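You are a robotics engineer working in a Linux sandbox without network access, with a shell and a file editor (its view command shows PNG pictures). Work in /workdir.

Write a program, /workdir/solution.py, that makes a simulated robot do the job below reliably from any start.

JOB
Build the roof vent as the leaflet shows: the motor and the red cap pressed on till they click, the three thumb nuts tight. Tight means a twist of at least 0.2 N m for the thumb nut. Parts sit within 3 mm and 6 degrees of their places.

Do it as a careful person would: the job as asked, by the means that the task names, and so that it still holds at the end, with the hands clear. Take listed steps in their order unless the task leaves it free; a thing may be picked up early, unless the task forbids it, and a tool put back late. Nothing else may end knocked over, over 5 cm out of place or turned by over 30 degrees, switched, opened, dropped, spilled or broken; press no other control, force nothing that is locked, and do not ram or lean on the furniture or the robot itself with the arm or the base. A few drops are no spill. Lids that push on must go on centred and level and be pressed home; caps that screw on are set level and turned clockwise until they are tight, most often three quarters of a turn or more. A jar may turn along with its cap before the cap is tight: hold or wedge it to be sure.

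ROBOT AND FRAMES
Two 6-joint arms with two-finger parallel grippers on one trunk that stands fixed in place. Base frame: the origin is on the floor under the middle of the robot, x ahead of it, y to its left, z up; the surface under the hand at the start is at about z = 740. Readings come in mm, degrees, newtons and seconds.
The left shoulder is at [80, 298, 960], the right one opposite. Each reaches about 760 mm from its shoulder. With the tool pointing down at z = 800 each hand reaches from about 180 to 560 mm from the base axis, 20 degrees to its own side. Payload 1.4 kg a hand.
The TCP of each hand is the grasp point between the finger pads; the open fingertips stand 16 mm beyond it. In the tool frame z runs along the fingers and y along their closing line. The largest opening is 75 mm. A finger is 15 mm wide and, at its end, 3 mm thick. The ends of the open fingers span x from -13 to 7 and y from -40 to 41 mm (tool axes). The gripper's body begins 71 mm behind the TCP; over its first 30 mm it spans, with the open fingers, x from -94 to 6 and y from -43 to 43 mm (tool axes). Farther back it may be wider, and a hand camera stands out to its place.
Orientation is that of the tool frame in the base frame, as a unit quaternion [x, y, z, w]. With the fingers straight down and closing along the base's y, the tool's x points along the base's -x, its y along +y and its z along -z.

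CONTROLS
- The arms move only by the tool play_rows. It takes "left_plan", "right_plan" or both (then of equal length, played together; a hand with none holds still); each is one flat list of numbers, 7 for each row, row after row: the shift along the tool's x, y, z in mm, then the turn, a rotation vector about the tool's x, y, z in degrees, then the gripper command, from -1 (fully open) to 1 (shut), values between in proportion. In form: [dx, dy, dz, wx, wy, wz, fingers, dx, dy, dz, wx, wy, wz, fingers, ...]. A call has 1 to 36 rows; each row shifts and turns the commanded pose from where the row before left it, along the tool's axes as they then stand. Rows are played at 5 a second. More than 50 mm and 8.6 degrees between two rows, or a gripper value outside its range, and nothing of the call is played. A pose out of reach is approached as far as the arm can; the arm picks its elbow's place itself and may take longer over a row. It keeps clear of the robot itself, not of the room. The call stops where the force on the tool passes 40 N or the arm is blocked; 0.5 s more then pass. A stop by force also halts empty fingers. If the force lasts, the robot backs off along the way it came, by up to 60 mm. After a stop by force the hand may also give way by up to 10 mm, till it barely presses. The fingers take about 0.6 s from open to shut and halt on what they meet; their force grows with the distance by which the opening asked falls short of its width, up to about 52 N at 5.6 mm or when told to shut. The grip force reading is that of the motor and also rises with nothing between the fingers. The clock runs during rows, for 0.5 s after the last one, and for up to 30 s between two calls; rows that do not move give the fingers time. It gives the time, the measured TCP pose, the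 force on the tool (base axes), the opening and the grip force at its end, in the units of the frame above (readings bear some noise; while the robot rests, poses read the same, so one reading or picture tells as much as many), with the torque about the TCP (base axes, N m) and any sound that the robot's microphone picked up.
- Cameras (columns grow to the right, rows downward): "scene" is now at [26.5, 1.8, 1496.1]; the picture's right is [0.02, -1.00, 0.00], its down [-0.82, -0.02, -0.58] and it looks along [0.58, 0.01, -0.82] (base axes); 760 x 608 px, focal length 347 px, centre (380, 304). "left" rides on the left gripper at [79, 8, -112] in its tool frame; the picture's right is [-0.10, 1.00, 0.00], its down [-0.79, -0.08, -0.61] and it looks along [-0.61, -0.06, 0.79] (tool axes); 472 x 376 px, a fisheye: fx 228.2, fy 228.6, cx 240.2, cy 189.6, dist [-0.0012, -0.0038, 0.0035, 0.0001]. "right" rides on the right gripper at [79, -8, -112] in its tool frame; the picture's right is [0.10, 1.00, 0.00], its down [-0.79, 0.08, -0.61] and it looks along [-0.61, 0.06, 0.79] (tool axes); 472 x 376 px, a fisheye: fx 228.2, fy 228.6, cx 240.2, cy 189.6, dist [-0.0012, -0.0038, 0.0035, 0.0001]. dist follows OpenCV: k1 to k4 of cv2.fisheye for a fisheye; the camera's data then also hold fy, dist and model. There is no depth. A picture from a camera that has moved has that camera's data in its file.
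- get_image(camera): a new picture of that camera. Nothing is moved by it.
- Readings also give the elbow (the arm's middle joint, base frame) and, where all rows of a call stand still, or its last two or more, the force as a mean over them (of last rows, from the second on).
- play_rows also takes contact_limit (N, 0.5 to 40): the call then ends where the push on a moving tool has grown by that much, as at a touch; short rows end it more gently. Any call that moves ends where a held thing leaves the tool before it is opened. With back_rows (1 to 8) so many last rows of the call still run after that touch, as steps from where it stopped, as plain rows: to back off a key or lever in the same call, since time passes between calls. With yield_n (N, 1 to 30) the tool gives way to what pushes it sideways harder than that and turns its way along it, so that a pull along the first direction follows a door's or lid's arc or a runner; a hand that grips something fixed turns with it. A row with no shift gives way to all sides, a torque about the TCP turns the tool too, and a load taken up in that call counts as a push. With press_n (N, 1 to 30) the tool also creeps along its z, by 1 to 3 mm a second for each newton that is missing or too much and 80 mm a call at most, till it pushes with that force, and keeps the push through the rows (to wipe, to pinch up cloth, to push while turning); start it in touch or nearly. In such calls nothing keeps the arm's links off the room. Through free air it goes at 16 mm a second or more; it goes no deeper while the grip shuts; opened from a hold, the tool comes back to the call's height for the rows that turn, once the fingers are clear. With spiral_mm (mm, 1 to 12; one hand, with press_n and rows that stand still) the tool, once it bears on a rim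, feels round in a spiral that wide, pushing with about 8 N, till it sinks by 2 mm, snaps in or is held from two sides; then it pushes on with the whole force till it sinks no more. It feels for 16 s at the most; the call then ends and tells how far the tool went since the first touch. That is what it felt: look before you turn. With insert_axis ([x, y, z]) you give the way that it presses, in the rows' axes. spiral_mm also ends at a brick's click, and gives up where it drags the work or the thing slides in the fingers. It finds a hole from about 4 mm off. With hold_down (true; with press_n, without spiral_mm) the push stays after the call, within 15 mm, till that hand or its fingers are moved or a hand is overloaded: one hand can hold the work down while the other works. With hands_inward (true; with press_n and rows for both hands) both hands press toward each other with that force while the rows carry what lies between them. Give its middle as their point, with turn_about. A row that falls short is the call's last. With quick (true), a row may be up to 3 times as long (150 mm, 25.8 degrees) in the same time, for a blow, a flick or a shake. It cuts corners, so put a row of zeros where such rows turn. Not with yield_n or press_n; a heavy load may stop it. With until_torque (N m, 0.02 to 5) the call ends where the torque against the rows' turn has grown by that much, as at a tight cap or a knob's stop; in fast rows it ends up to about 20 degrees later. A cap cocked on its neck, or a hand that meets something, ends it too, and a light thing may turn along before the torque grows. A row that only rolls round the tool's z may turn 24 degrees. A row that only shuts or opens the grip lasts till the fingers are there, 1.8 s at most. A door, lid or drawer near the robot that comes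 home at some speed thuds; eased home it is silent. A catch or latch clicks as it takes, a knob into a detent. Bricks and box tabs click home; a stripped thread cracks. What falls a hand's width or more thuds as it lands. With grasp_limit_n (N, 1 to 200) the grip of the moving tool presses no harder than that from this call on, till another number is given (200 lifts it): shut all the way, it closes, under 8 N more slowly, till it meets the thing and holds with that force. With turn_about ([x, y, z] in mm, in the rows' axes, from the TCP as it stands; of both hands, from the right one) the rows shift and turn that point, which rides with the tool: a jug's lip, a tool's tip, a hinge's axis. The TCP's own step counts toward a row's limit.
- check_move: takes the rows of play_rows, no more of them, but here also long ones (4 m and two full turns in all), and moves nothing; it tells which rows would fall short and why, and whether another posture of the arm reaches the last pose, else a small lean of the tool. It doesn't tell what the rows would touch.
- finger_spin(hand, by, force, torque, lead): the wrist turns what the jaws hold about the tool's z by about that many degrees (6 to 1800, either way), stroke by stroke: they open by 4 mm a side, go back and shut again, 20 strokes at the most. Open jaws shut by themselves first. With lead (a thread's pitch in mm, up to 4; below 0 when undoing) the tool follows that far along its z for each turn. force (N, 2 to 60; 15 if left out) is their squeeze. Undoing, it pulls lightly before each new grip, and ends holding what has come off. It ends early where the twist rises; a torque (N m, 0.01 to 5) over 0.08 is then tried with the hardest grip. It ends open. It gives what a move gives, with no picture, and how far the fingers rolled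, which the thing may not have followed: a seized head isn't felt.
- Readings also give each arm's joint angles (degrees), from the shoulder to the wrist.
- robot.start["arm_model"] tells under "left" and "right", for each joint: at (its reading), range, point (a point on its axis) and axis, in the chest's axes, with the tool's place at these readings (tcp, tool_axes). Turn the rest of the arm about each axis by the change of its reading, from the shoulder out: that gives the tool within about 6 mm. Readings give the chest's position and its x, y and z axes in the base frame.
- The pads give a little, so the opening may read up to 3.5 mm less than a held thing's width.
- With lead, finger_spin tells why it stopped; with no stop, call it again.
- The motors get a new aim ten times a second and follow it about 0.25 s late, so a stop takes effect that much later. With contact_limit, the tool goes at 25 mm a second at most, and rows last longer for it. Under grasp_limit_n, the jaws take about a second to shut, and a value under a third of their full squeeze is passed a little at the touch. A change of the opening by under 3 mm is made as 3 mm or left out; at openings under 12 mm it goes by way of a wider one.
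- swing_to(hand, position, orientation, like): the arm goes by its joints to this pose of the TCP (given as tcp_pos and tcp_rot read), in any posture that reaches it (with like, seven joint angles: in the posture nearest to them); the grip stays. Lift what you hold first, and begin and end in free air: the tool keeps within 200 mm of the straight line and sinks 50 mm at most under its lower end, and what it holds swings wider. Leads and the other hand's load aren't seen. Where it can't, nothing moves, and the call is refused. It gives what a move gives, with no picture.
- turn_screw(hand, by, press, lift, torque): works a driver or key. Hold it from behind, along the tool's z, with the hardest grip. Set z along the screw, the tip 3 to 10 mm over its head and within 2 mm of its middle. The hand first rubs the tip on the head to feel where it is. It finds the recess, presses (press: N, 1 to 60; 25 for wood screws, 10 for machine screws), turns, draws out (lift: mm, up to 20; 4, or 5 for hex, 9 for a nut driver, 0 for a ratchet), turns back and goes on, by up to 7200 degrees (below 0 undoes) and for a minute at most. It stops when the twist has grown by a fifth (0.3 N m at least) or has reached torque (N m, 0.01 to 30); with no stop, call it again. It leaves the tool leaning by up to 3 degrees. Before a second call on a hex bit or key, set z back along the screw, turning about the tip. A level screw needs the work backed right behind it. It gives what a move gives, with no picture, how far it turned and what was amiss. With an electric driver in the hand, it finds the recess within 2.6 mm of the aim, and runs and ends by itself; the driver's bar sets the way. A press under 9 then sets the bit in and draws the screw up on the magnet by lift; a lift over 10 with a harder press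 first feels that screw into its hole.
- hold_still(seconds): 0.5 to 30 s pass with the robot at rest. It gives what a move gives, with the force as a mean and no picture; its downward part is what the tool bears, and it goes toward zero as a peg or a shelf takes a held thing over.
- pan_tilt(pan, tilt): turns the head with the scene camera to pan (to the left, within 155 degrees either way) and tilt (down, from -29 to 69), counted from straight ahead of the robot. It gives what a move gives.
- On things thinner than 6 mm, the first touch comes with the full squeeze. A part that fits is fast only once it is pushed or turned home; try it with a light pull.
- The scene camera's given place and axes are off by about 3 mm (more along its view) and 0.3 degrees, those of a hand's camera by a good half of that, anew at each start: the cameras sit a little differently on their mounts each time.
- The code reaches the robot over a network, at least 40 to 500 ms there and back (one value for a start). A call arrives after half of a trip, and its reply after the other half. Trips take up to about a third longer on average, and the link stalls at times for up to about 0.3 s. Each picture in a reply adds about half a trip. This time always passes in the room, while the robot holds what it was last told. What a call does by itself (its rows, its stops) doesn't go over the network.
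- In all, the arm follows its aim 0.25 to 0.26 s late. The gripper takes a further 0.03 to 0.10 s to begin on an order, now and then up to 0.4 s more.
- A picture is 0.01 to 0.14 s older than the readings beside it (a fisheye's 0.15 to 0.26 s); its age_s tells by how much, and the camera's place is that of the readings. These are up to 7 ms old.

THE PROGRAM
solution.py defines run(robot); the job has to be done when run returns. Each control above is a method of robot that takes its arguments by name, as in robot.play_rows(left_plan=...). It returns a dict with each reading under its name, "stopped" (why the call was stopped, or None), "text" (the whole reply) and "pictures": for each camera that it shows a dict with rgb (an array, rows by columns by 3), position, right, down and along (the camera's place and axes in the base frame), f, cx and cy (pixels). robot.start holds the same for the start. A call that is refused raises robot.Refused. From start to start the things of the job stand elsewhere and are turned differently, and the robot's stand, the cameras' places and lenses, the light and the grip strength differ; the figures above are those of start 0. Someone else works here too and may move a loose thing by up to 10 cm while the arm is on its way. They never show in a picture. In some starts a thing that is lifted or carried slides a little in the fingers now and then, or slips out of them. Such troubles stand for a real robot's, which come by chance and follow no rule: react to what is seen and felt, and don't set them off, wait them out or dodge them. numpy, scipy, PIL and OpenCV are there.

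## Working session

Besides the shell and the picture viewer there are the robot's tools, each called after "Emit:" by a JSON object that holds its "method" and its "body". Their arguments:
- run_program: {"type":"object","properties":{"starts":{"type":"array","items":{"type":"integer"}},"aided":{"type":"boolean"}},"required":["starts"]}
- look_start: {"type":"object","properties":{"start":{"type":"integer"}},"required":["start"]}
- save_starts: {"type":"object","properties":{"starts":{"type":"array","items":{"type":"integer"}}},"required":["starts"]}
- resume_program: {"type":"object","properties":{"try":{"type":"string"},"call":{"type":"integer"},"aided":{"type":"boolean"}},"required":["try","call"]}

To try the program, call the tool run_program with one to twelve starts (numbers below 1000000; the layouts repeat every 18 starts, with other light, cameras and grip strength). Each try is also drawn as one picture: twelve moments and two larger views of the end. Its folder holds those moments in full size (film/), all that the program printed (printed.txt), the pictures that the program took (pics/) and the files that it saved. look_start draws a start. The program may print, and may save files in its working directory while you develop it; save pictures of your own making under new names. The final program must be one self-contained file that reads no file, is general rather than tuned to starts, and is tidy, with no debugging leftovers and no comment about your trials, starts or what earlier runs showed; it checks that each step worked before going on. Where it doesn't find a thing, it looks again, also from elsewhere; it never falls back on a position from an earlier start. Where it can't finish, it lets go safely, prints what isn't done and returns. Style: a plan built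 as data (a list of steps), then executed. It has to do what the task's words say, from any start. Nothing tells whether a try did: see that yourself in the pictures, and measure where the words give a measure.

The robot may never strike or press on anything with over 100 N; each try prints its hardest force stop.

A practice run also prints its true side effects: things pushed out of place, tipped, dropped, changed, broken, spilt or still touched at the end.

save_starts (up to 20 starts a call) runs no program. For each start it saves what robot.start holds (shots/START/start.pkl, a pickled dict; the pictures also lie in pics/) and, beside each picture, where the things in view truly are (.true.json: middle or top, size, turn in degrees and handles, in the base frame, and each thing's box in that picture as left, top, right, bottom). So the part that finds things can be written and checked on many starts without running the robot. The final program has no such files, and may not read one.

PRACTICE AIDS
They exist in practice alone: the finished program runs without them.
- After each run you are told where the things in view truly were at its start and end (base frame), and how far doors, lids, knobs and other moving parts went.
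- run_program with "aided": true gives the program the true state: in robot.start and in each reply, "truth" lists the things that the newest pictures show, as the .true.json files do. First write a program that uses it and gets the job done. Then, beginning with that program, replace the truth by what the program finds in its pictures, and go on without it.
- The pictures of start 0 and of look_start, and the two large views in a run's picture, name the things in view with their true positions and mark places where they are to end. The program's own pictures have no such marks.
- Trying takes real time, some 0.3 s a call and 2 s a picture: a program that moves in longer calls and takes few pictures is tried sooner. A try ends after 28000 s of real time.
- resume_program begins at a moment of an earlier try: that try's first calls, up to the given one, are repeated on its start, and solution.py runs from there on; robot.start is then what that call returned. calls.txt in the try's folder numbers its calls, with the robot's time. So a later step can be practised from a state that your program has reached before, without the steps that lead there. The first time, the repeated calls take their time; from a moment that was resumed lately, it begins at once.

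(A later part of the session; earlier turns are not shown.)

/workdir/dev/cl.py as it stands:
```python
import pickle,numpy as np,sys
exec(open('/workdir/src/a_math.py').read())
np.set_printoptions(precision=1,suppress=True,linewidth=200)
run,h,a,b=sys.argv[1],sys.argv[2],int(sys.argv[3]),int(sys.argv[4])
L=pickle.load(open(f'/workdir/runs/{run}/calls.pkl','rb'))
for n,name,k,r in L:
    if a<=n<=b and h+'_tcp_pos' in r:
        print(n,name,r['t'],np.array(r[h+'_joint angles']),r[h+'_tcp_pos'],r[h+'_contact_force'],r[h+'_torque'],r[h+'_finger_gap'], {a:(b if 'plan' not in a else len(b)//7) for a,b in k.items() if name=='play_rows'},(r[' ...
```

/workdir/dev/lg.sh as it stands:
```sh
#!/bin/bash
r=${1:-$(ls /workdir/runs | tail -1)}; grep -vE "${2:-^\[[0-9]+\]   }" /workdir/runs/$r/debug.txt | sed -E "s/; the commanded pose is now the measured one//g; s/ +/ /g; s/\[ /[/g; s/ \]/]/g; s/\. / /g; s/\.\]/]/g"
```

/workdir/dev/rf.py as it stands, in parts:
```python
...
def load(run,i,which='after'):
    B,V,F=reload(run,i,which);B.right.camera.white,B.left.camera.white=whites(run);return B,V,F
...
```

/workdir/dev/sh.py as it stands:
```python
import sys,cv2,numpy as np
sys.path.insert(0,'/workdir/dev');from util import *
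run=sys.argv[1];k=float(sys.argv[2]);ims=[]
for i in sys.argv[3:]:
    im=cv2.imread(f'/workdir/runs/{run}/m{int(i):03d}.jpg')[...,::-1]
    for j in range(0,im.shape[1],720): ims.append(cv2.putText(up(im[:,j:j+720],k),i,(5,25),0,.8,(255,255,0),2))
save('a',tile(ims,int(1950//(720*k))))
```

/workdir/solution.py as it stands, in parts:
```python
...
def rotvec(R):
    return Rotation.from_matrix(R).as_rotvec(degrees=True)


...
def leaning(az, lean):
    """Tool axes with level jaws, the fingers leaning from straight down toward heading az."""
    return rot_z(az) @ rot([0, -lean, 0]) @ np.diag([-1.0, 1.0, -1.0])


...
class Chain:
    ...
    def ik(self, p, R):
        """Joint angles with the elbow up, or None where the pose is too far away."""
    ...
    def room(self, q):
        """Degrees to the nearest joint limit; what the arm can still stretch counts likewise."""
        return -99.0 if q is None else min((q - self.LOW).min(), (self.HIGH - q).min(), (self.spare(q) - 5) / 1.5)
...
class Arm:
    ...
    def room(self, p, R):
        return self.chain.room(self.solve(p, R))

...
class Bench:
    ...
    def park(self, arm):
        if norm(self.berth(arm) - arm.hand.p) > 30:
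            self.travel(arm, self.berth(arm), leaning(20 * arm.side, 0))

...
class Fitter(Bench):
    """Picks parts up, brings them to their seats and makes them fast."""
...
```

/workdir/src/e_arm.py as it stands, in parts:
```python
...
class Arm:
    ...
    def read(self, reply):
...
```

```bash
cd /workdir; dev/lg.sh 029_start140 '  pulse' | awk '/STEP nut 0/,/STROKE/' | cut -c1-190 | sed -n '5,42p'; grep -E '^\[(30[0-8]|34[3-9]|350)\]   pulse' runs/029_start139/debug.txt; python dev/cl.py 029_start139 left 299 303; python dev/sh.py 029_start139 1 69 70 71; grep -E "SEEN fan|SURVEY fan|RECOVER|M[0-9]+ .*wheel" runs/029_start150/debug.txt | head -8 | cut -c1-200
```

```text
[248] move l to [445 218 925] err [0 -0 1.2] eq [-0 -0.2 0 -0 -0.1 0.1] F [1 0 0] gap 74.9
[249] M63 l[-0.1 -0.2 -0.2][-0.1 0 0] nut 0[-0.2 -0.3 -0][0.1 0 0] 0.96/24 parts board[-0.8 -0 0][0 0 0.1] 0.99/140 vent 0.98/126 g2
[249] stroke l 26 [(-5, 53, 1), (-47, 53, 1)]
[249] grips l 32 [(-12, 53, 1), (-14, 53, 1)]
[250] move l to [459 214 802] err [-1 0.6 -0.6] eq [-0.1 -0 0.1 0.1 -0.1 0.3] F [0 0 0] gap 74.9
[251] M64 l[0.1 0 0.1][0 -0.1 -0] nut 0[0.1 -0.4 -0.2][0 0 -0] 0.71/41 parts board[1.2 0.5 0][0 0 -0.1] 0.96/160 vent 0.72/107 g2
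[252] move l to [470 213 775] err [2.3 -0.3 1.5] eq [-0 -0 -0.4 0.3 -0 0.1] F [1 1 0] gap 52.8
[253] M65 l[-0.2 0.1 -0.1][0.1 0 -0.1] nut 0[0.3 -0 -0.1][0 -0 -0] 0.62/40 parts board[-0 0.7 0][0 0 -0.1] 0.91/117 vent 0.21/91 g2
[255] trim True 2 [-0.6 0.7 0.3] [0.5 0.7 -0.2]
[256] jaws (0, 40, 7) gap 25.7 grip 35.9 F [0 -1 0]
[257] !! play_rows stopped in row 7 (left hand): the held thing left the tool []
[257] RECOVER nut 0 Lost('the thumb nut slipped out of the fingers') ['carry_out', 'install', 'fetch', 'lift', 'go', 'move', 'play']
[257] SNAP rec257 t 480.6
[259] jaws (12.0,) gap 11.9 grip 0.1 F [-1 0 0]
[260] jaws (55.9,) gap 56.1 grip 0.0 F [1 0 0]
[261] move l to [240 450 1000] err [-1.1 2.4 1.2] eq [-0.1 -0.2 -0.1 -0.1 0.8 -0] F [0 0 0] gap 11.9
[262] move r to [240 -450 1000] err [1.3 -1.9 2] eq [0.1 0.7 -1.1 0.6 0.2 -0.2] F [0 -1 0] gap 56.1
[264] SURVEY nut 0 [475 212 752] 4 0.82
[264] stroke l 26 [(-5, 53, 1), (-47, 53, 1)]
[264] grips l 32 [(-12, 53, 1), (-14, 53, 1)]
[265] move l to [444 219 925] err [0.4 -0.9 0.2] eq [-0.1 0.1 -0.1 -0 -0.6 0.2] F [0 0 0] gap 74.9
[266] M66 l[-0.1 -0.4 0.5][-0.1 -0 -0.1] nut 0[1 -0.1 0][0 0 0.1] 0.92/24 vent 0.98/126 g2
[266] stroke l 26 [(-5, 53, 1), (-47, 53, 1)]
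[266] grips l 32 [(-12, 53, 1), (-14, 53, 1)]
[267] move l to [459 215 802] err [-0.8 0.9 -2] eq [-0.1 0.4 0.2 -0.5 0 0.3] F [0 -1 -1] gap 74.9
[268] M67 l[0.3 0.1 0.3][0 -0.1 -0] nut 0[-0.7 -0.3 0][0 0 0] 0.79/42 vent 0.70/107 g2
[269] move l to [468 213 775] err [2.3 0.5 1.1] eq [-0.2 0.1 -0.3 -0.1 0 0.2] F [0 0 0] gap 53.1
[270] M68 l[-0.2 0.3 -0.3][0.1 0.1 0] nut 0[-3.2 0.6 0][0 0 0.3] 0.60/48 vent 0.28/90 g2
[272] trim True 2 [1.3 -0.1 0.2] [-0.1 1 -0.1]
[273] jaws (0, 40, 7) gap 25.7 grip 35.5 F [0 1 0]
[274] move l to [467 214 797] err [-2.9 0.2 -3.2] eq [0.1 0.2 0.2 0.3 0 -0] F [0 0 -1] gap 25.7
[275] move l to [661 2 897] err [-1.9 0.8 -3.5] eq [0 0 0.3 0.3 -0 0.1] F [-2 1 -2] gap 25.7
[276] move r to [553 -133 944] err [0.2 -1 0.2] eq [-0.1 0.2 -0.4 0.6 -0.2 -0.4] F [0 1 -1] gap 74.9
[278] M69 l[0.1 -0.5 -0.5][0 -0 -0.1] r[0.1 0.1 0.9][0.1 -0.1 -0] nut 0[-0.9 0 1.5][-0 -0 0] 0.63/52 vent 0.95/175 g2
[278] sight foot [-0.2 0.1 132.5] ax [0.01 -0] F [-1 0 0] gap 25.7 TRUE [658 -1 140] y-96 t1 f132
[278] present foot [-0.2 0.1 132.5] ax [0.01 -0] F [-1 0 0] gap 25.7 
[280] trim True 2 [-0.4 0.1 0.1] [0.5 0.9 0.5]
[282] M70 l[0.6 0.6 0.3][0.1 -0.1 0] r[-0.1 -0.1 0.2][0 -0 0] nut 0[-0 0 0.1][0 -0 -0] 0.56/50 vent 0.95/175 g2
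[301]   pulse [0.   0.   0.   0.35 0.18 0.  ] [-0.04  0.02  0.01  0.41  0.19  0.01]
[302]   pulse [0.   0.   0.   0.   0.   0.37] [-0.02 -0.01  0.01  0.    0.    0.5 ]
[303]   pulse [0.   0.   0.   0.   0.   0.15] [0.01 0.   0.01 0.   0.01 0.03]
[304]   pulse [0.   0.   0.   0.   0.   0.08] [ 0.02  0.01 -0.01 -0.01  0.01  0.18]
[305]   pulse [ 0.    0.    0.    0.    0.   -0.23] [-0.03  0.01  0.   -0.   -0.02 -0.21]
[306]   pulse [0.   0.   0.   0.   0.   0.09] [-0.    0.01  0.   -0.    0.    0.07]
[307]   pulse [0.   0.   0.   0.   0.   0.06] [-0.03 -0.02  0.03  0.03  0.02  0.12]
[308]   pulse [0.   0.   0.   0.   0.   0.22] [ 0.01  0.01  0.01 -0.   -0.    0.22]
[343]   pulse [ 0.   -0.26  0.    0.71  0.    0.73] [ 0.03 -0.1   0.    0.5   0.01  0.62]
[344]   pulse [ 0.    0.    0.    0.    0.   -0.07] [-0.05 -0.    0.01  0.02  0.02 -0.12]
[345]   pulse [0.   0.   0.   0.   0.   0.42] [-0.04  0.01  0.   -0.01 -0.03  0.42]
[346]   pulse [ 0.    0.    0.    0.   -0.22 -0.18] [-0.   -0.01 -0.    0.01 -0.17 -0.31]
[347]   pulse [0.   0.   0.   0.   0.   0.16] [-0.03  0.01  0.01  0.01 -0.    0.17]
[348]   pulse [0.   0.   0.   0.   0.   0.25] [ 0.04  0.   -0.01 -0.02  0.06  0.33]
[349]   pulse [ 0.    0.    0.    0.    0.   -0.17] [-0.04  0.    0.    0.01 -0.04 -0.21]
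[350]   pulse [ 0.    0.    0.    0.   -0.18 -0.2 ] [-0.04  0.02 -0.02  0.   -0.11 -0.2 ]
299 play_rows 583.6 [ 21.4  49.7   0.   66.8  12.9 101.9  10.8] [651.2, 96.8, 891.0] [0.8, 0.3, -0.5] [-0.01, 0.0, -0.03] 25.9 {'left_plan': 7} 
300 swing_to 584.4 [ 21.3  49.7   0.   66.8  12.9 101.9  10.8] [651.2, 97.1, 890.9] [0.5, 0.3, -1.0] [-0.04, -0.04, -0.01] 25.9 {} 
301 play_rows 585.5 [ 21.3  49.7   0.   66.8  13.3 102.1  10.8] [650.2, 98.2, 889.7] [-0.1, 0.4, -0.3] [0.02, -0.05, -0.02] 25.9 {'left_plan': 2, 'quick': True} 
302 play_rows 586.6 [ 21.3  49.7   0.   66.8  13.3 102.1  11.3] [650.2, 98.1, 889.7] [-0.2, -0.3, -0.4] [0.01, -0.04, 0.0] 25.9 {'left_plan': 2, 'quick': True} 
303 play_rows 587.7 [ 21.3  49.7   0.   66.8  13.3 102.1  11.3] [650.1, 98.0, 889.6] [0.0, -0.7, -0.7] [-0.04, -0.01, -0.01] 25.9 {'left_plan': 2, 'quick': True} 
[55] M15 l[-4.7 -0.3 -1.2][-0.1  0.3 -0.8] wheel[ 3.5 -0.2  0. ][ 0.   0.  -0.3] 0.72/210 vent 0.83/260 g2
[58] M16 l[ 0.8 -0.3  1.9][-0.  -0.2 -0.1] wheel[1.3 0.6 0. ][ 0.   0.  -0.3] 0.39/71 vent 0.66/105 g2
[60] M17 l[-0.1  0.1 -0.3][0. 0. 0.] wheel[ 10.  -11.5   0. ][  0.   0. -24.] 0.00/5 vent 0.39/95 g2
[60] RECOVER wheel Lost('the fan wheel is not where it was') ['carry_out', 'install', 'fetch', 'spot']
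[67] M18 l[1.2 0.3 2.3][ 0.  -0.4  0.2] wheel[2.3 0.9 0. ][0.  0.  0.5] 0.74/160 vent 0.96/195 g2
[69] M19 l[ 0.3 -1.4  1.5][-0.1 -0.2 -0.2] wheel[1.3 0.3 0. ][0.  0.  0.9] 0.37/190 vent 0.91/128 g2
[71] M20 l[-0.6 -0.5  0. ][ 0.   0.1 -0.1] wheel[-1.4  0.5  0. ][0.  0.  2.7] 0.21/154 vent 0.42/86 g2
[86] M21 l[-0.7  1.5 -0.6][0.3 0.1 0.2] r[-0.1 -0.6  0.7][-0.   0.  -0.1] wheel[0.5 0.8 1.3][ 1.7 -0.2  2.3] 0.42/345 vent 0.87/851 g1
```

View /workdir/v/a.png

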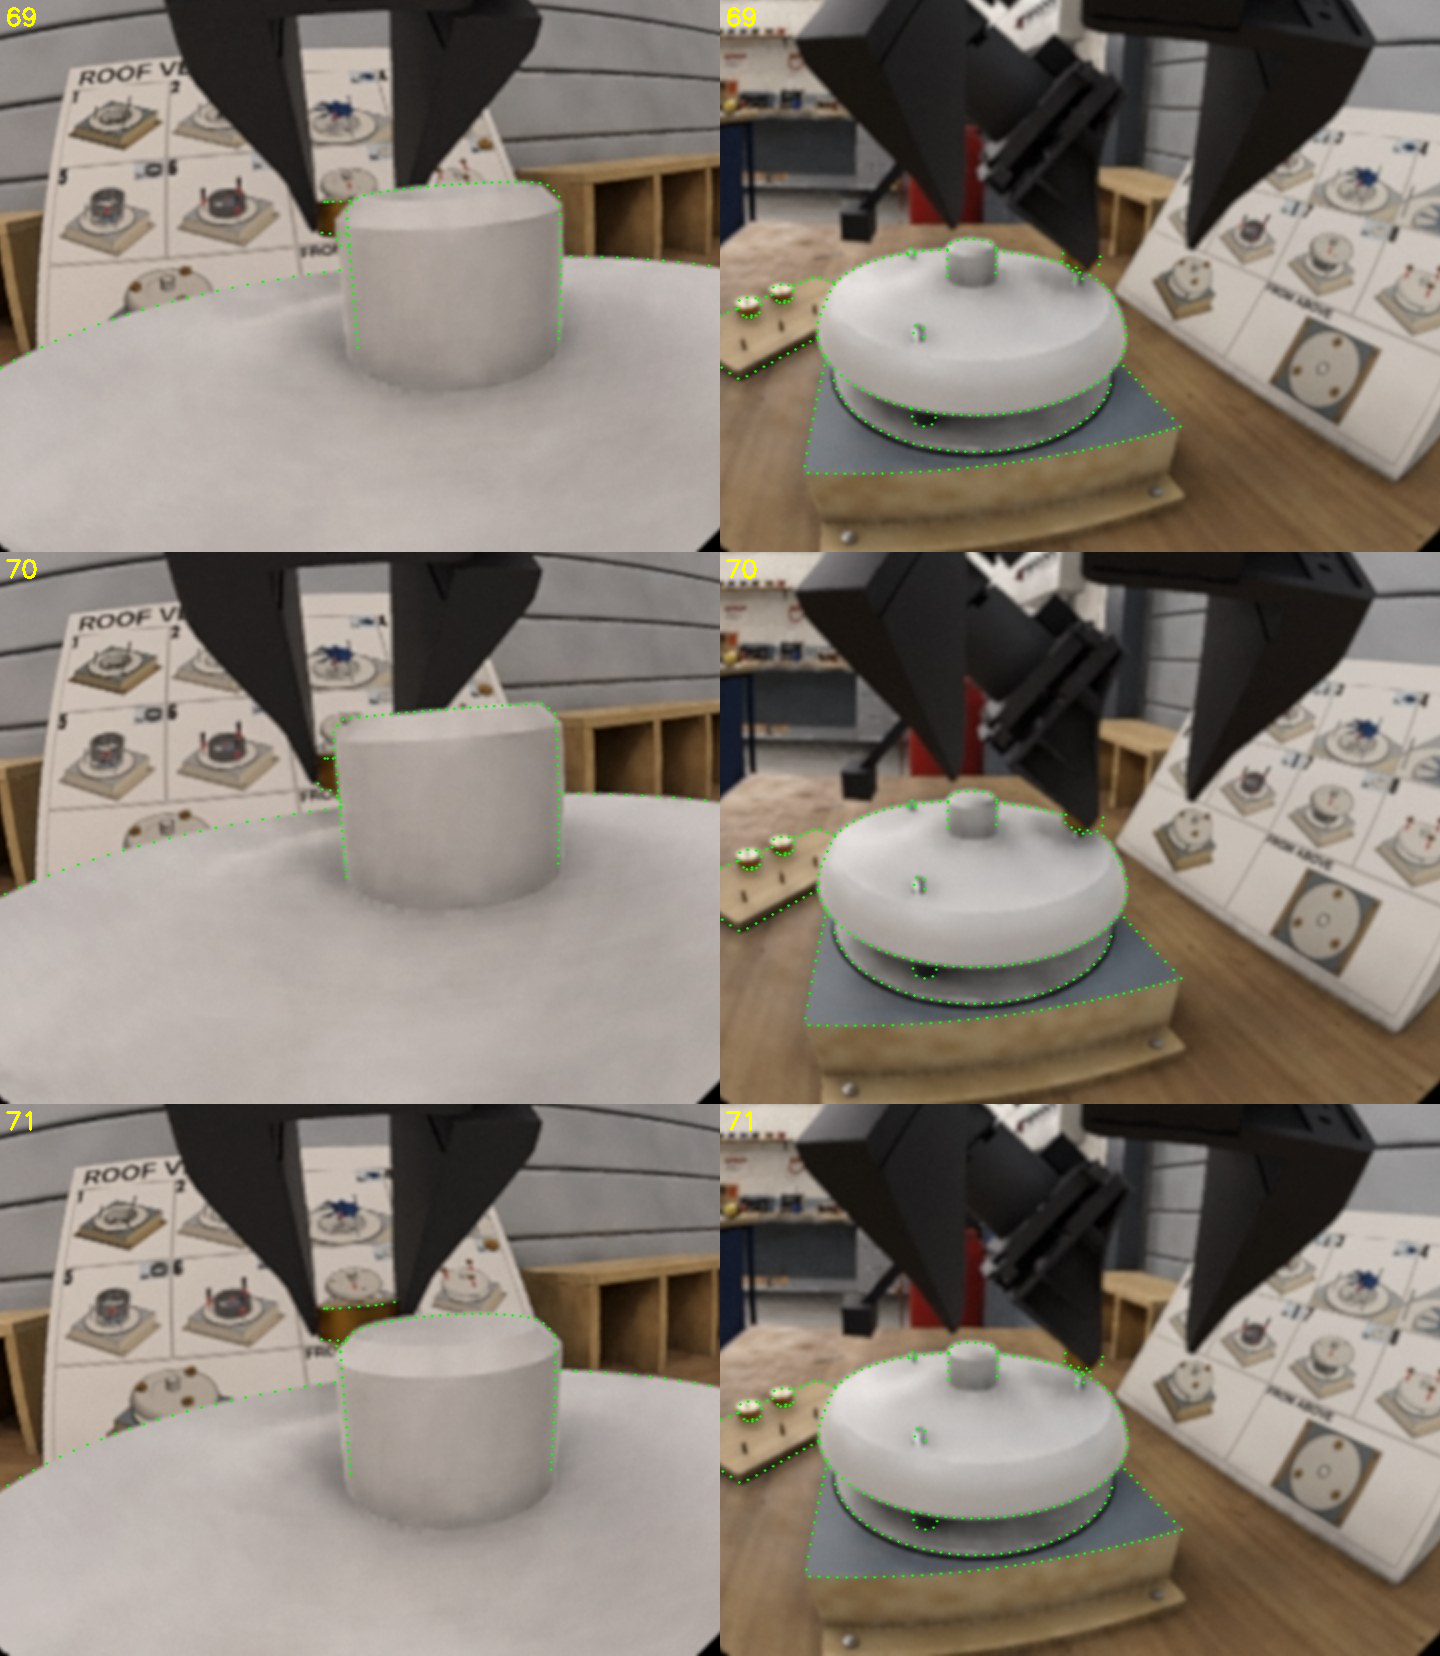

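```bash
cd /workdir; python - <<'E'
import pickle,numpy as np
L=pickle.load(open('runs/029_start140/calls.pkl','rb'))
for n,name,k,r in L[251:275]:
    T=[(t['centre'],t['yaw'],t['tilt']) for t in r.get('truth') or [] if 'nut' in t['name'] and t['centre'][1]<235 and t['centre'][0]<520]
    print(n,name,r.get('t'),r.get('left_tcp_pos'),r.get('left_finger_gap'),r.get('left_contact_force'),r.get('heard'),T)
E
python dev/sh.py 029_start150 0.7 15 16 17 19 20; grep -E "^\[(5[3-9]|6[0-9]|7[0-3])\]" runs/029_start150/debug.txt | grep -v pulse | cut -c1-150 | head -24
```

```text
252 play_rows 473.0 [462.9, 211.4, 772.8] 52.8 [0.9, 1.0, 0.1] None [([466.0, 210.0, 759.0], -98.0, 0)]
253 get_image None None None None None [([466.0, 210.0, 759.0], -98.0, 0)]
254 play_rows 475.2 [461.8, 211.5, 770.2] 52.8 [-0.9, 0.0, 0.8] None [([466.0, 210.0, 759.0], -98.0, 0)]
255 play_rows 476.2 [460.0, 212.7, 768.7] 52.8 [0.1, 0.4, 0.0] None [([466.0, 210.0, 759.0], -98.0, 0)]
256 play_rows 478.2 [460.0, 213.0, 768.7] 25.7 [0.1, -0.7, -0.3] None [([466.0, 210.0, 759.0], -97.0, 0)]
257 play_rows 480.6 [456.8, 213.3, 790.6] 0.0 [-0.7, 0.6, -0.3] None [([466.0, 210.0, 759.0], -94.0, 0)]
258 swing_to 481.3 [456.7, 213.2, 790.5] 0.0 [0.4, 0.5, 0.1] None [([466.0, 210.0, 759.0], -94.0, 0)]
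259 play_rows 482.7 [456.6, 213.0, 790.5] 11.9 [-0.7, 0.3, 0.4] None [([466.0, 210.0, 759.0], -94.0, 0)]
260 play_rows 483.9 [456.6, 213.0, 790.5] 11.9 [0.1, 0.9, -0.2] None [([466.0, 210.0, 759.0], -94.0, 0)]
261 play_rows 489.0 [233.0, 448.2, 999.6] 11.9 [0.3, -0.5, -0.4] None [([466.0, 210.0, 759.0], -94.0, 0)]
262 play_rows 494.0 [233.2, 448.1, 999.6] 11.9 [0.5, 0.3, 0.0] None [([466.0, 210.0, 759.0], -94.0, 0)]
263 pan_tilt 495.1 [233.2, 448.1, 999.5] 11.9 [-0.6, -0.4, -0.3] None [([466.0, 210.0, 759.0], -94.0, 0)]
264 get_image None None None None None [([466.0, 210.0, 759.0], -94.0, 0)]
265 play_rows 500.4 [435.8, 216.3, 922.9] 74.9 [0.3, 0.3, 0.1] None [([466.0, 210.0, 759.0], -94.0, 0)]
266 get_image None None None None None [([466.0, 210.0, 759.0], -94.0, 0)]
267 play_rows 505.9 [449.7, 215.5, 796.4] 74.9 [0.1, -0.8, -0.9] None [([466.0, 210.0, 759.0], -94.0, 0)]
268 get_image None None None None None [([466.0, 210.0, 759.0], -94.0, 0)]
269 play_rows 509.0 [461.5, 212.8, 772.5] 53.1 [-0.5, 0.3, -0.1] None [([466.0, 210.0, 759.0], -94.0, 0)]
270 get_image None None None None None [([466.0, 210.0, 759.0], -94.0, 0)]
271 play_rows 511.0 [458.6, 213.0, 770.0] 53.1 [0.2, 0.0, -0.2] None [([466.0, 210.0, 759.0], -94.0, 0)]
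272 play_rows 511.9 [457.5, 212.5, 769.1] 53.1 [0.2, 0.0, 0.0] None [([466.0, 210.0, 759.0], -94.0, 0)]
273 play_rows 513.9 [457.5, 212.5, 769.1] 25.7 [-0.4, 1.1, -0.1] None [([466.0, 210.0, 759.0], -94.0, 0)]
274 play_rows 515.9 [454.8, 212.7, 790.9] 25.7 [0.4, 0.4, -1.0] None [([462.0, 211.0, 781.0], -94.0, 1)]
275 play_rows 520.9 [652.5, 4.5, 891.8] 25.7 [-1.5, 0.9, -1.6] None []
[53] M14 l[ 0.6 -0.  -0.4][-0.   0.  -0.1] r[ 0.1 -0.2 -0.1][-0. -0. -0.] motor[0.2 0.  0.4][ 0.2 -0.1 -0. ] 0.64/108 vent 0.87/844 g2
[53] INSPECT motor True [ 0.2 15.4] seat 14.5 TRUE [579.   0.  56.] y-90 t0 f14
[53] STEP wheel
[53] SNAP wheel t 106.8
[53] grips l 31 [(-9, 49, 1), (-42, 49, 1)]
[54]   move l to [630. 203. 901.] err [ 4.6 -0.   3.3] eq [-0.1 -0.1  0.  -1.2 -0.1 -0.1] F [ 3 -1  0] gap 75.0
[55] M15 l[-4.7 -0.3 -1.2][-0.1  0.3 -0.8] wheel[ 3.5 -0.2  0. ][ 0.   0.  -0.3] 0.72/210 vent 0.83/260 g2
[55] grips l 19 [(-9, 52, 1), (-42, 52, 1)]
[57]   move l to [650. 202. 798.] err [ -8.4  -0.1 -11.1] eq [ 0.1  0.   1.8 -0.3 -0.   0.1] F [-3  0 -1] gap 75.0
[58] M16 l[ 0.8 -0.3  1.9][-0.  -0.2 -0.1] wheel[1.3 0.6 0. ][ 0.   0.  -0.3] 0.39/71 vent 0.66/105 g2
[59]   move l to [660. 201. 769.] err [-4.3 -0.9 -2.6] eq [ 0.1 -0.1  0.   1.4  0.   0.1] F [-4  0  1] gap 56.0
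[60] M17 l[-0.1  0.1 -0.3][0. 0. 0.] wheel[ 10.  -11.5   0. ][  0.   0. -24.] 0.00/5 vent 0.39/95 g2
[60] RECOVER wheel Lost('the fan wheel is not where it was') ['carry_out', 'install', 'fetch', 'spot']
[60] SNAP rec60 t 120.4
[61] jaws (68.0,) gap 68.0 grip 0.0 F [-1  1  0]
[62]   move l to [ 240.  450. 1000.] err [-2.6 -0.3 -2.1] eq [-0.5 -2.3  2.8 -2.4 -0.3  0. ] F [-1 -1 -1] gap 68.0
[63]   move r to [ 240. -450. 1000.] err [-0.   1.4  0. ] eq [ 0.2  0.1 -0.   0.3 -0.1  0. ] F [ 2 -2  2] gap 75.0
[65] SURVEY wheel [659. 200. 740.] 17 0.52
[65] grips l 31 [(-9, 49, 1), (-42, 49, 1)]
[66]   move l to [631. 205. 901.] err [ 7.1  6.1 14.7] eq [-0.4 -1.7  1.4 -2.7  0.9 -0.2] F [2 0 1] gap 75.0
[67] M18 l[1.2 0.3 2.3][ 0.  -0.4  0.2] wheel[2.3 0.9 0. ][0.  0.  0.5] 0.74/160 vent 0.96/195 g2
[67] grips l 24 [(-9, 49, 1), (-42, 49, 1)]
[68]   move l to [647. 203. 795.] err [4.8 6.1 5.4] eq [-0.4 -0.3  0.1 -1.1  0.6 -0.2] F [ 0 -1  0] gap 75.0
[69] M19 l[ 0.3 -1.4  1.5][-0.1 -0.2 -0.2] wheel[1.3 0.3 0. ][0.  0.  0.9] 0.37/190 vent 0.91/128 g2
```

View /workdir/v/a.png

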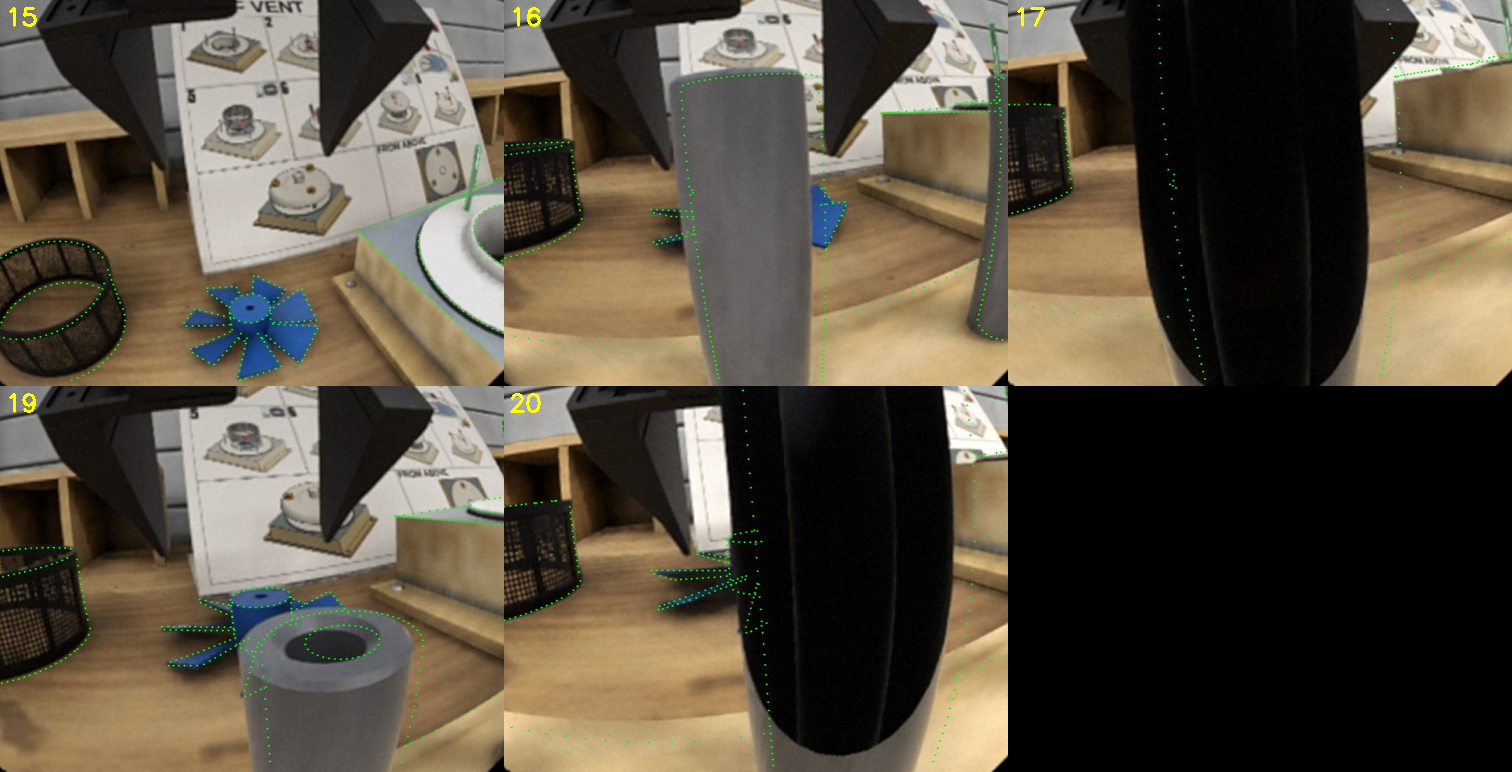

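```bash
cd /workdir; cat dev/bias.py; python dev/cl.py 029_start150 left 44 75 | cut -c1-150; python - <<'E'
import re,glob,numpy as np
for run in sorted(glob.glob('/workdir/runs/02[89]_*')):
    E=[(int(m[1]),m[2],np.array(m[3].split(),float)) for m in re.finditer(r'\[(\d+)\]   move (\w) .* eq \[(.*?)\]',open(run+'/debug.txt').read())]
    A=np.array([abs(e[2]).max() for e in E]);print(run[-12:],len(A),np.percentile(A,[50,90]).round(2),[(n,h,float(abs(e).max())) for n,h,e in E if abs(e).max()>1.7][:9])
E
```

```text
import pickle,sys,glob,numpy as np
exec(open('/workdir/src/a_math.py').read())
np.set_printoptions(precision=2,suppress=True,linewidth=170)
K=np.radians([80,80,80,10,10,10])*1000
for run in sys.argv[1:]:
    L=pickle.load(open(f'/workdir/runs/{run}/calls.pkl','rb'))
    S=pickle.load(open(f'/workdir/runs/{run}/snap_motor.pkl','rb'))
    for name,side,i in (('left',1,0),):
        ch=Chain(side);aim=S['arms'][i]['aim'];seg=[];segs=[seg];far=[]
        for n,c,k,r in L:
            if n<=S['n'] or name+'_tcp_pos' not in r: continue
            q=np.delete(r[name+'_joint angles'],2)
            if q[2]<50: p,R=ch.fk(q);far.append((np.array(r[name+'_tcp_pos'])-p)@unit(p-ch.points[1]))
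            if c=='swing_to' and k['hand']==name:
                aim=np.array(k['position']),Rotation.from_quat(k['orientation']).as_matrix();seg=[];segs.append(seg);continue
            if c!='play_rows' or name+'_plan' not in k: continue
            p,R=aim
            for row in np.reshape(k[name+'_plan'],(-1,7)): p=p+R@row[:3];R=R@rot(row[3:6])
            aim=p,R
            if r['stopped']: continue
            qc=ch.ik(p,R)
            if qc is None or q[2]<55: continue
            J=ch.jacobian(q);W=np.r_[r[name+'_contact_force'],np.radians(np.array(r[name+'_torque'])*1000)]
            d=-np.degrees(W@J)/K   # command - q
            seg.append((n,q,d-(qc-q),p))
        print(run,name,'radial model miss',np.mean(far).round(2),np.std(far).round(2))
        for seg in segs:
            if len(seg)<25: continue
            for part in np.array_split(np.arange(len(seg)),max(1,len(seg)//45)):
                A=[];b=[]
                for j in part:
                    n,q,e,p=seg[j];J=ch.jacobian(q);X=p-[500,150,850]
                    G=np.eye(6);G[:3,3:]=np.radians(np.cross(np.eye(3),X)).T
                    A.append(np.linalg.solve(J,G));b.append(e)
                A=np.vstack(A);b=np.concatenate(b);w=np.ones(len(b))
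                for _ in range(5):
                    x=np.linalg.lstsq(A*w[:,None],b*w,rcond=None)[0];res=b-A@x;w=1/np.sqrt(1+(res/.2)**2)
                print('  calls',seg[part[0]][0],seg[part[-1]][0],'bias',x,'mad',np.median(abs(res).reshape(-1,6),0))
44 play_rows 95.6 [ 33.4  62.1   0.   63.2  15.1 110.6  12.8] [591.2, 8.6, 784.6] [-2.2, 1.1, 0.1] [-0.07, -0.08, 0.0] 31.0 {'left_plan': 21} 
47 play_rows 98.3 [ 33.3  63.3   0.   62.9  13.9 110.6  12.9] [593.1, 8.3, 775.8] [-2.9, 1.9, -1.3] [-0.06, -0.02, -0.03] 31.0 {'left_plan': 5} 
48 play_rows 100.9 [ 33.4  63.3   0.   63.   13.7 111.   12.9] [593.3, 9.2, 775.5] [-4.7, 2.4, 4.7] [-0.07, 0.01, 0.01] 31.0 {'left_plan': 10} 
49 play_rows 103.5 [ 33.4  63.5   0.   63.   13.7 111.7  12.9] [593.4, 10.5, 774.4] [-4.2, 1.6, 3.7] [-0.47, -0.29, -0.07] 31.0 {'left_plan': 10} 
50 play_rows 104.7 [ 33.4  63.5   0.   63.   13.7 111.8  12.9] [593.4, 10.8, 774.6] [0.3, 0.4, 0.2] [-0.02, 0.04, -0.01] 44.0 {'left_plan': 3, 'grasp_
51 play_rows 106.8 [ 33.8  58.2   0.   65.2  17.6 112.2  13.3] [583.9, 13.1, 807.9] [2.0, -0.8, 0.1] [0.06, 0.06, -0.03] 44.0 {'left_plan': 8} 
54 play_rows 112.4 [ 9.  59.7  0.  39.  50.2 90.2 -3.7] [639.3, 211.7, 887.0] [2.9, -0.8, 0.4] [-0.03, -0.03, 0.01] 75.0 {'left_plan': 17} 
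56 swing_to 114.3 [ 9.  59.9  0.  38.7 50.3 90.2 -3.7] [639.3, 211.5, 886.6] [1.8, -0.6, 0.9] [0.02, 0.02, -0.01] 75.0 {} 
57 play_rows 117.7 [ 9.  59.6  0.  73.6  4.1 90.5 -3.3] [651.3, 210.7, 763.4] [-2.6, -0.2, -0.6] [0.05, 0.01, 0.02] 75.0 {'left_plan': 14} 
59 play_rows 120.4 [ 8.9 65.5  0.  66.7  5.3 90.5 -3.3] [664.9, 209.1, 742.2] [-3.7, -0.1, 0.9] [-0.02, 0.04, 0.02] 56.0 {'left_plan': 7} 
61 play_rows 122.3 [ 8.9 65.4  0.  66.9  5.2 90.5 -3.3] [664.5, 208.7, 742.3] [-1.3, 1.1, -0.2] [0.0, -0.03, 0.02] 68.0 {'left_plan': 3, 'grasp_limit_
62 play_rows 127.7 [-33.1   5.5   0.   95.4  86.4  90.6 -15.4] [240.6, 433.8, 1002.3] [-1.3, -0.7, -1.3] [-0.01, -0.03, -0.02] 68.0 {'left_plan': 24} 
63 play_rows 133.5 [-33.1   5.5   0.   95.3  86.4  90.6 -15.4] [240.9, 434.0, 1002.5] [-1.2, -1.2, -1.3] [0.0, -0.02, 0.02] 68.0 {'right_plan': 26} 
64 pan_tilt 134.5 [-33.1   5.5   0.   95.3  86.4  90.6 -15.4] [240.9, 434.1, 1002.5] [-0.9, -0.6, 0.2] [0.02, -0.01, 0.03] 68.0 {} 
66 play_rows 140.2 [ 8.6 54.5  0.  48.6 41.  91.5 -4. ] [647.1, 219.0, 896.1] [1.5, 0.2, 1.1] [0.01, 0.03, -0.02] 75.0 {'left_plan': 20} 
68 play_rows 144.5 [ 8.4 60.4  0.  67.9  9.8 90.9 -4. ] [660.8, 216.8, 776.9] [0.5, -0.8, 0.2] [-0.01, 0.02, 0.02] 75.0 {'left_plan': 12} 
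70 play_rows 147.0 [ 8.4 66.2  0.  62.5 11.1 90.9 -4. ] [665.6, 216.0, 747.7] [-3.3, -0.1, 0.9] [0.02, 0.03, -0.04] 56.0 {'left_plan': 7} 
72 play_rows 148.7 [ 8.2 66.4  0.  62.8  9.  89.9 -4. ] [671.6, 214.7, 749.1] [-1.5, -0.2, 0.3] [-0.07, -0.02, 0.01] 56.0 {'left_plan': 2, 'quick': Tr
73 play_rows 149.6 [ 7.7 66.5  0.  62.9  8.9 88.8 -4. ] [670.9, 216.4, 747.3] [-1.0, 0.2, -0.4] [-0.03, 0.03, -0.01] 56.0 {'left_plan': 2, 'quick': Tr
74 play_rows 150.6 [ 7.7 66.6  0.  62.8  8.9 88.8 -4. ] [670.9, 216.7, 746.9] [-0.9, 0.1, 0.0] [-0.04, 0.09, -0.02] 56.0 {'left_plan': 2, 'quick': Tru
75 play_rows 151.6 [ 8.2 66.9  0.  62.9  9.  88.9 -4.1] [668.4, 212.6, 743.1] [0.4, 1.1, -0.4] [-0.02, 0.05, 0.0] 56.0 {'left_plan': 2, 'quick': True}
028_start124 109 [0.4 0.6] []
028_start125 112 [0.4 0.8] [(191, 'l', 4.7)]
028_start126 122 [0.5 0.8] []
028_start127 120 [0.5 1. ] [(166, 'l', 5.0), (304, 'l', 2.5), (323, 'l', 2.1)]
028_start128 106 [0.4 0.8] []
028_start129 107 [0.4 0.8] [(209, 'l', 5.0), (306, 'l', 1.8)]
028_start130 107 [0.4 0.7] []
028_start131 112 [0.4  0.79] [(155, 'l', 3.7)]
028_start132 141 [0.5 1.5] [(320, 'l', 1.8), (424, 'l', 3.1), (649, 'l', 2.2), (679, 'l', 1.9), (849, 'l', 1.8), (1311, 'l', 1.8)]
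028_start133 129 [0.5 1. ] [(164, 'l', 3.8)]
028_start134 111 [0.4 0.8] []
028_start135 110 [0.4  0.71] [(532, 'r', 1.9), (537, 'r', 2.2)]
029_start127 108 [0.4 0.7] []
029_start135 110 [0.4 0.7] []
029_start136 110 [0.4  0.61] []
029_start137 110 [0.3 0.8] [(438, 'l', 1.8)]
029_start138 107 [0.4 0.6] []
029_start139 118 [0.3 0.6] []
029_start140 114 [0.3  0.67] []
029_start141 114 [0.4 0.6] [(166, 'l', 4.8)]
029_start142 113 [0.3 0.6] []
029_start143 107 [0.4 0.6] []
029_start150 115 [0.5  1.86] [(57, 'l', 1.8), (62, 'l', 2.8), (66, 'l', 2.7), (161, 'l', 2.7), (172, 'l', 2.4), (191, 'l', 2.1), (266, 'l', 2.3), (268, 'l', 2.5), (288, 'l', 2.2)]
029_start153 113 [0.3 0.6] []
```

```bash
cd /workdir; cat > dev/probe2.py <<'E'
def run(robot):
    import pickle
    B=Fitter(robot);A=B.left;rng=np.random.default_rng(0);out=[]
    B.park(B.right)
    p0,R0=A.aim
    while len(out)<400:
        p=np.array([rng.uniform(230,450),rng.uniform(40,400),rng.choice([770,800,900])]);az=rng.uniform(-70,60);lean=rng.uniform(25,64)
        R=leaning(az,lean);q=A.chain.ik(p,R)
        if A.chain.room(q)<3: continue
        try: r=robot.check_move(left_plan=[*(p-p0)@R0,*rotvec(R0.T@R),-1])
        except robot.Refused as e: print('refused',e);continue
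        out.append((p,az,lean,q,r['text']))
    pickle.dump(out,open('probe.pkl','wb'))
E
cat src/*.py dev/probe2.py > solution.py; dev/lg.sh 029_start150 '  pulse' | grep -E "^\[(15[6-9]|16[0-4]|17[0-3]|19[01]|26[4-9]|27[0-3]|28[6-9])\]" | cut -c1-140
```

```text
[156] jaws (15,) gap 14.5 grip 0.1 F [1 0 0]
[158] move l to [526 -34 874] err [-2 0.3 -2.7] eq [0.1 0.1 0.2 0.3 -0 -0] F [0 0 -1] gap 14.5
[160] M38 l[0.3 0.5 -0.8][0.1 0 0.1] r[-0 0.1 -0.1][0 0 0] screen[0.2 -0.9 0.3][0.3 -0.2 -0.2] 0.89/290 vent 0.88/457 g2
[160] INSPECT screen True [0.9 55.8] seat 55 TRUE [579 -1 80] y-97 t0 f56
[160] STEP sleeve 0
[160] SNAP sleeve0 t 295.8
[160] grips l 4 [(-15, 64, 1), (-27, 64, 1)]
[160] grips r 12 [(45, 64, 1), (38, 64, 1)]
[161] move l to [240 450 1000] err [-2.7 1 -0.8] eq [-0.8 -2.6 2.7 -2.6 -0.3 0.4] F [-2 -1 -2] gap 14.5
[162] move r to [519 156 900] err [-0.8 -0.8 -0.3] eq [-0.1 -0.1 0.1 0.2 -0.2 0.1] F [0 1 0] gap 75.0
[163] M39 r[0.2 -0.7 -2.3][-0.1 0.1 0.1] sleeve 0[0.2 -0 -0][-0.1 0 0] 0.97/38 parts board[-2.8 0.9 0][0 0 0.3] 0.96/89 vent 0.93/112 g2
[163] grips r 12 [(45, 64, 1), (38, 64, 1)]
[164] move r to [527 167 827] err [0.6 1.4 2.5] eq [0.1 -0 -0.3 0.1 0.3 0.1] F [1 -1 0] gap 75.0
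[170] move r to [534 174 823] err [0.1 0.1 2.4] eq [-0 -0.3 -0 0.2 -0 -0] F [1 0 0] gap 13.0
[171] move r to [657 -5 920] err [0.2 -0.4 -3] eq [0 0.3 -0.2 0.3 0.3 0] F [-1 0 0] gap 13.0
[172] move l to [554 117 942] err [1.2 5.7 3.3] eq [-0.3 -1.6 2.4 -2 1.1 -0.6] F [-1 0 -1] gap 74.9
[190] M46 l[-0.3 -0.9 -0.4][-0.2 0.1 -0] sleeve 1[0.1 -0.1 -0][-0 -0.1 0] 0.76/33 parts board[-1.2 0.7 0][0 0 -0] 0.98/87 vent 0.91/237 g2
[190] grips l 32 [(-9, 46, 1), (-62, 46, 1)]
[191] move l to [527 226 826] err [1.2 1.6 0.2] eq [-0.1 -0.1 1 -2.1 0.2 -0.2] F [2 0 0] gap 74.9
[264] jaws (0, 50, 7) gap 33.0 grip 46.6 F [-1 0 -1]
[265] move r to [511 -288 816] err [0.4 -0.2 -1.5] eq [-0 0.3 -0.1 -0.1 -0 -0] F [1 0 -1] gap 33.0
[266] move l to [239 450 1001] err [0.7 0.3 -0.4] eq [-0.2 -1.9 1.9 -2.3 -0.3 0.4] F [0 0 0] gap 25.0
[267] move r to [578 -7 904] err [-0.2 -1.7 0.2] eq [-0.2 -0.1 0.1 0.2 -0.4 -0.1] F [-3 0 -3] gap 33.0
[268] move l to [531 147 920] err [5 4.4 4.7] eq [-0.4 -1.3 1.6 -2.5 0.7 0.1] F [0 0 1] gap 75.0
[270] M63 l[0.5 0.2 0.4][-0 -0.1 -0] r[-0.1 0.3 -0.6][-0.1 0 0.1] dome[-0.3 0.1 -0.1][0.2 0 -0.4] 0.85/234 vent 0.95/173 g1
[270] holes True -0.7
[270] sight foot [0.3 -2 113.1] ax [0 0.01] F [-2 -1 -2] gap 33.0 TRUE [579 -2 141] y-90 t0 f112
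[270] present foot [0.3 -2 113.1] ax [0 0.01] F [-2 -1 -2] gap 33.0 
[271] move r to [578 -7 892] err [-0.6 -1 1.2] eq [-0.1 -0.2 -0 0.4 0.1 0.2] F [1 1 -1] gap 33.0
[287] M66 l[0.1 0.1 -0][-0 -0 0] r[0.4 -0.6 0.4][-0.1 -0.1 0] dome[-0.2 0 0.2][-0.2 -0.2 -0] 0.86/259 vent 0.94/191 g2
[287] INSPECT dome True [0.2 86] seat 85.3 TRUE [579 0 114] y-90 t0 f86
[287] STEP nut 0
[287] SNAP nut0 t 522.1
[287] stroke l -99 []
[287] grips l -99 []
[287] stroke r 29 [(50, 53, 1), (2, 53, 1)]
[287] grips r 33 [(49, 53, 1), (38, 53, 1)]
[288] move l to [240 450 1000] err [0.7 1.4 -1.9] eq [-0.4 -1.5 1.8 -2.2 -0.4 0.1] F [0 0 2] gap 75.0
[289] move r to [457 152 925] err [-0.4 -0.3 0.3] eq [0 -0.3 0.5 -0.3 0 -0] F [1 -1 0] gap 75.0
```

Emit:
{"method": "run_program", "body": {"starts": [139], "aided": true}}

```text
start 139: the program ran to its end; ended at 66 s after 401 calls; force stops 0; side effects: none; picture: runs/030_start139/film.png
truly, at the start (base frame, mm): fan wheel middle [620.0, 295.0, 752.0], turned -83.0 degrees; fly screen middle [707.0, 477.0, 764.0], turned -94.0 degrees; vent dome middle [538.0, -199.0, 768.0], turned -68.0 degrees; spacer sleeve middle [436.0, 270.0, 777.0], turned -125.0 degrees; spacer sleeve middle [407.0, 229.0, 777.0], turned -125.0 degrees; spacer sleeve middle [378.0, 188.0, 777.0], turned -125.0 degrees; fan motor middle [462.0, 315.0, 786.0], turned -125.0 degrees; shaft cap middle [416.0, 347.0, 761.0], turned -125.0 degrees; thumb nut middle [390.0, 302.0, 759.0], turned -125.0 degrees; thumb nut middle [361.0, 261.0, 759.0], turned -125.0 degrees; thumb nut middle [332.0, 220.0, 759.0], turned -125.0 degrees; parts board middle [398.0, 265.0, 752.0], turned -125.0 degrees
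truly, at the end (base frame, mm): fan wheel middle [620.0, 295.0, 752.0], turned -83.0 degrees; fly screen middle [707.0, 477.0, 764.0], turned -94.0 degrees; vent dome middle [538.0, -199.0, 768.0], turned -68.0 degrees; spacer sleeve middle [436.0, 270.0, 777.0], turned -125.0 degrees; spacer sleeve middle [407.0, 229.0, 777.0], turned -125.0 degrees; spacer sleeve middle [378.0, 188.0, 777.0], turned -125.0 degrees; fan motor middle [462.0, 315.0, 786.0], turned -125.0 degrees; shaft cap middle [416.0, 347.0, 761.0], turned -125.0 degrees; thumb nut middle [390.0, 302.0, 759.0], turned -125.0 degrees; thumb nut middle [361.0, 261.0, 759.0], turned -125.0 degrees; thumb nut middle [332.0, 220.0, 759.0], turned -125.0 degrees; parts board middle [398.0, 265.0, 752.0], turned -125.0 degrees
```

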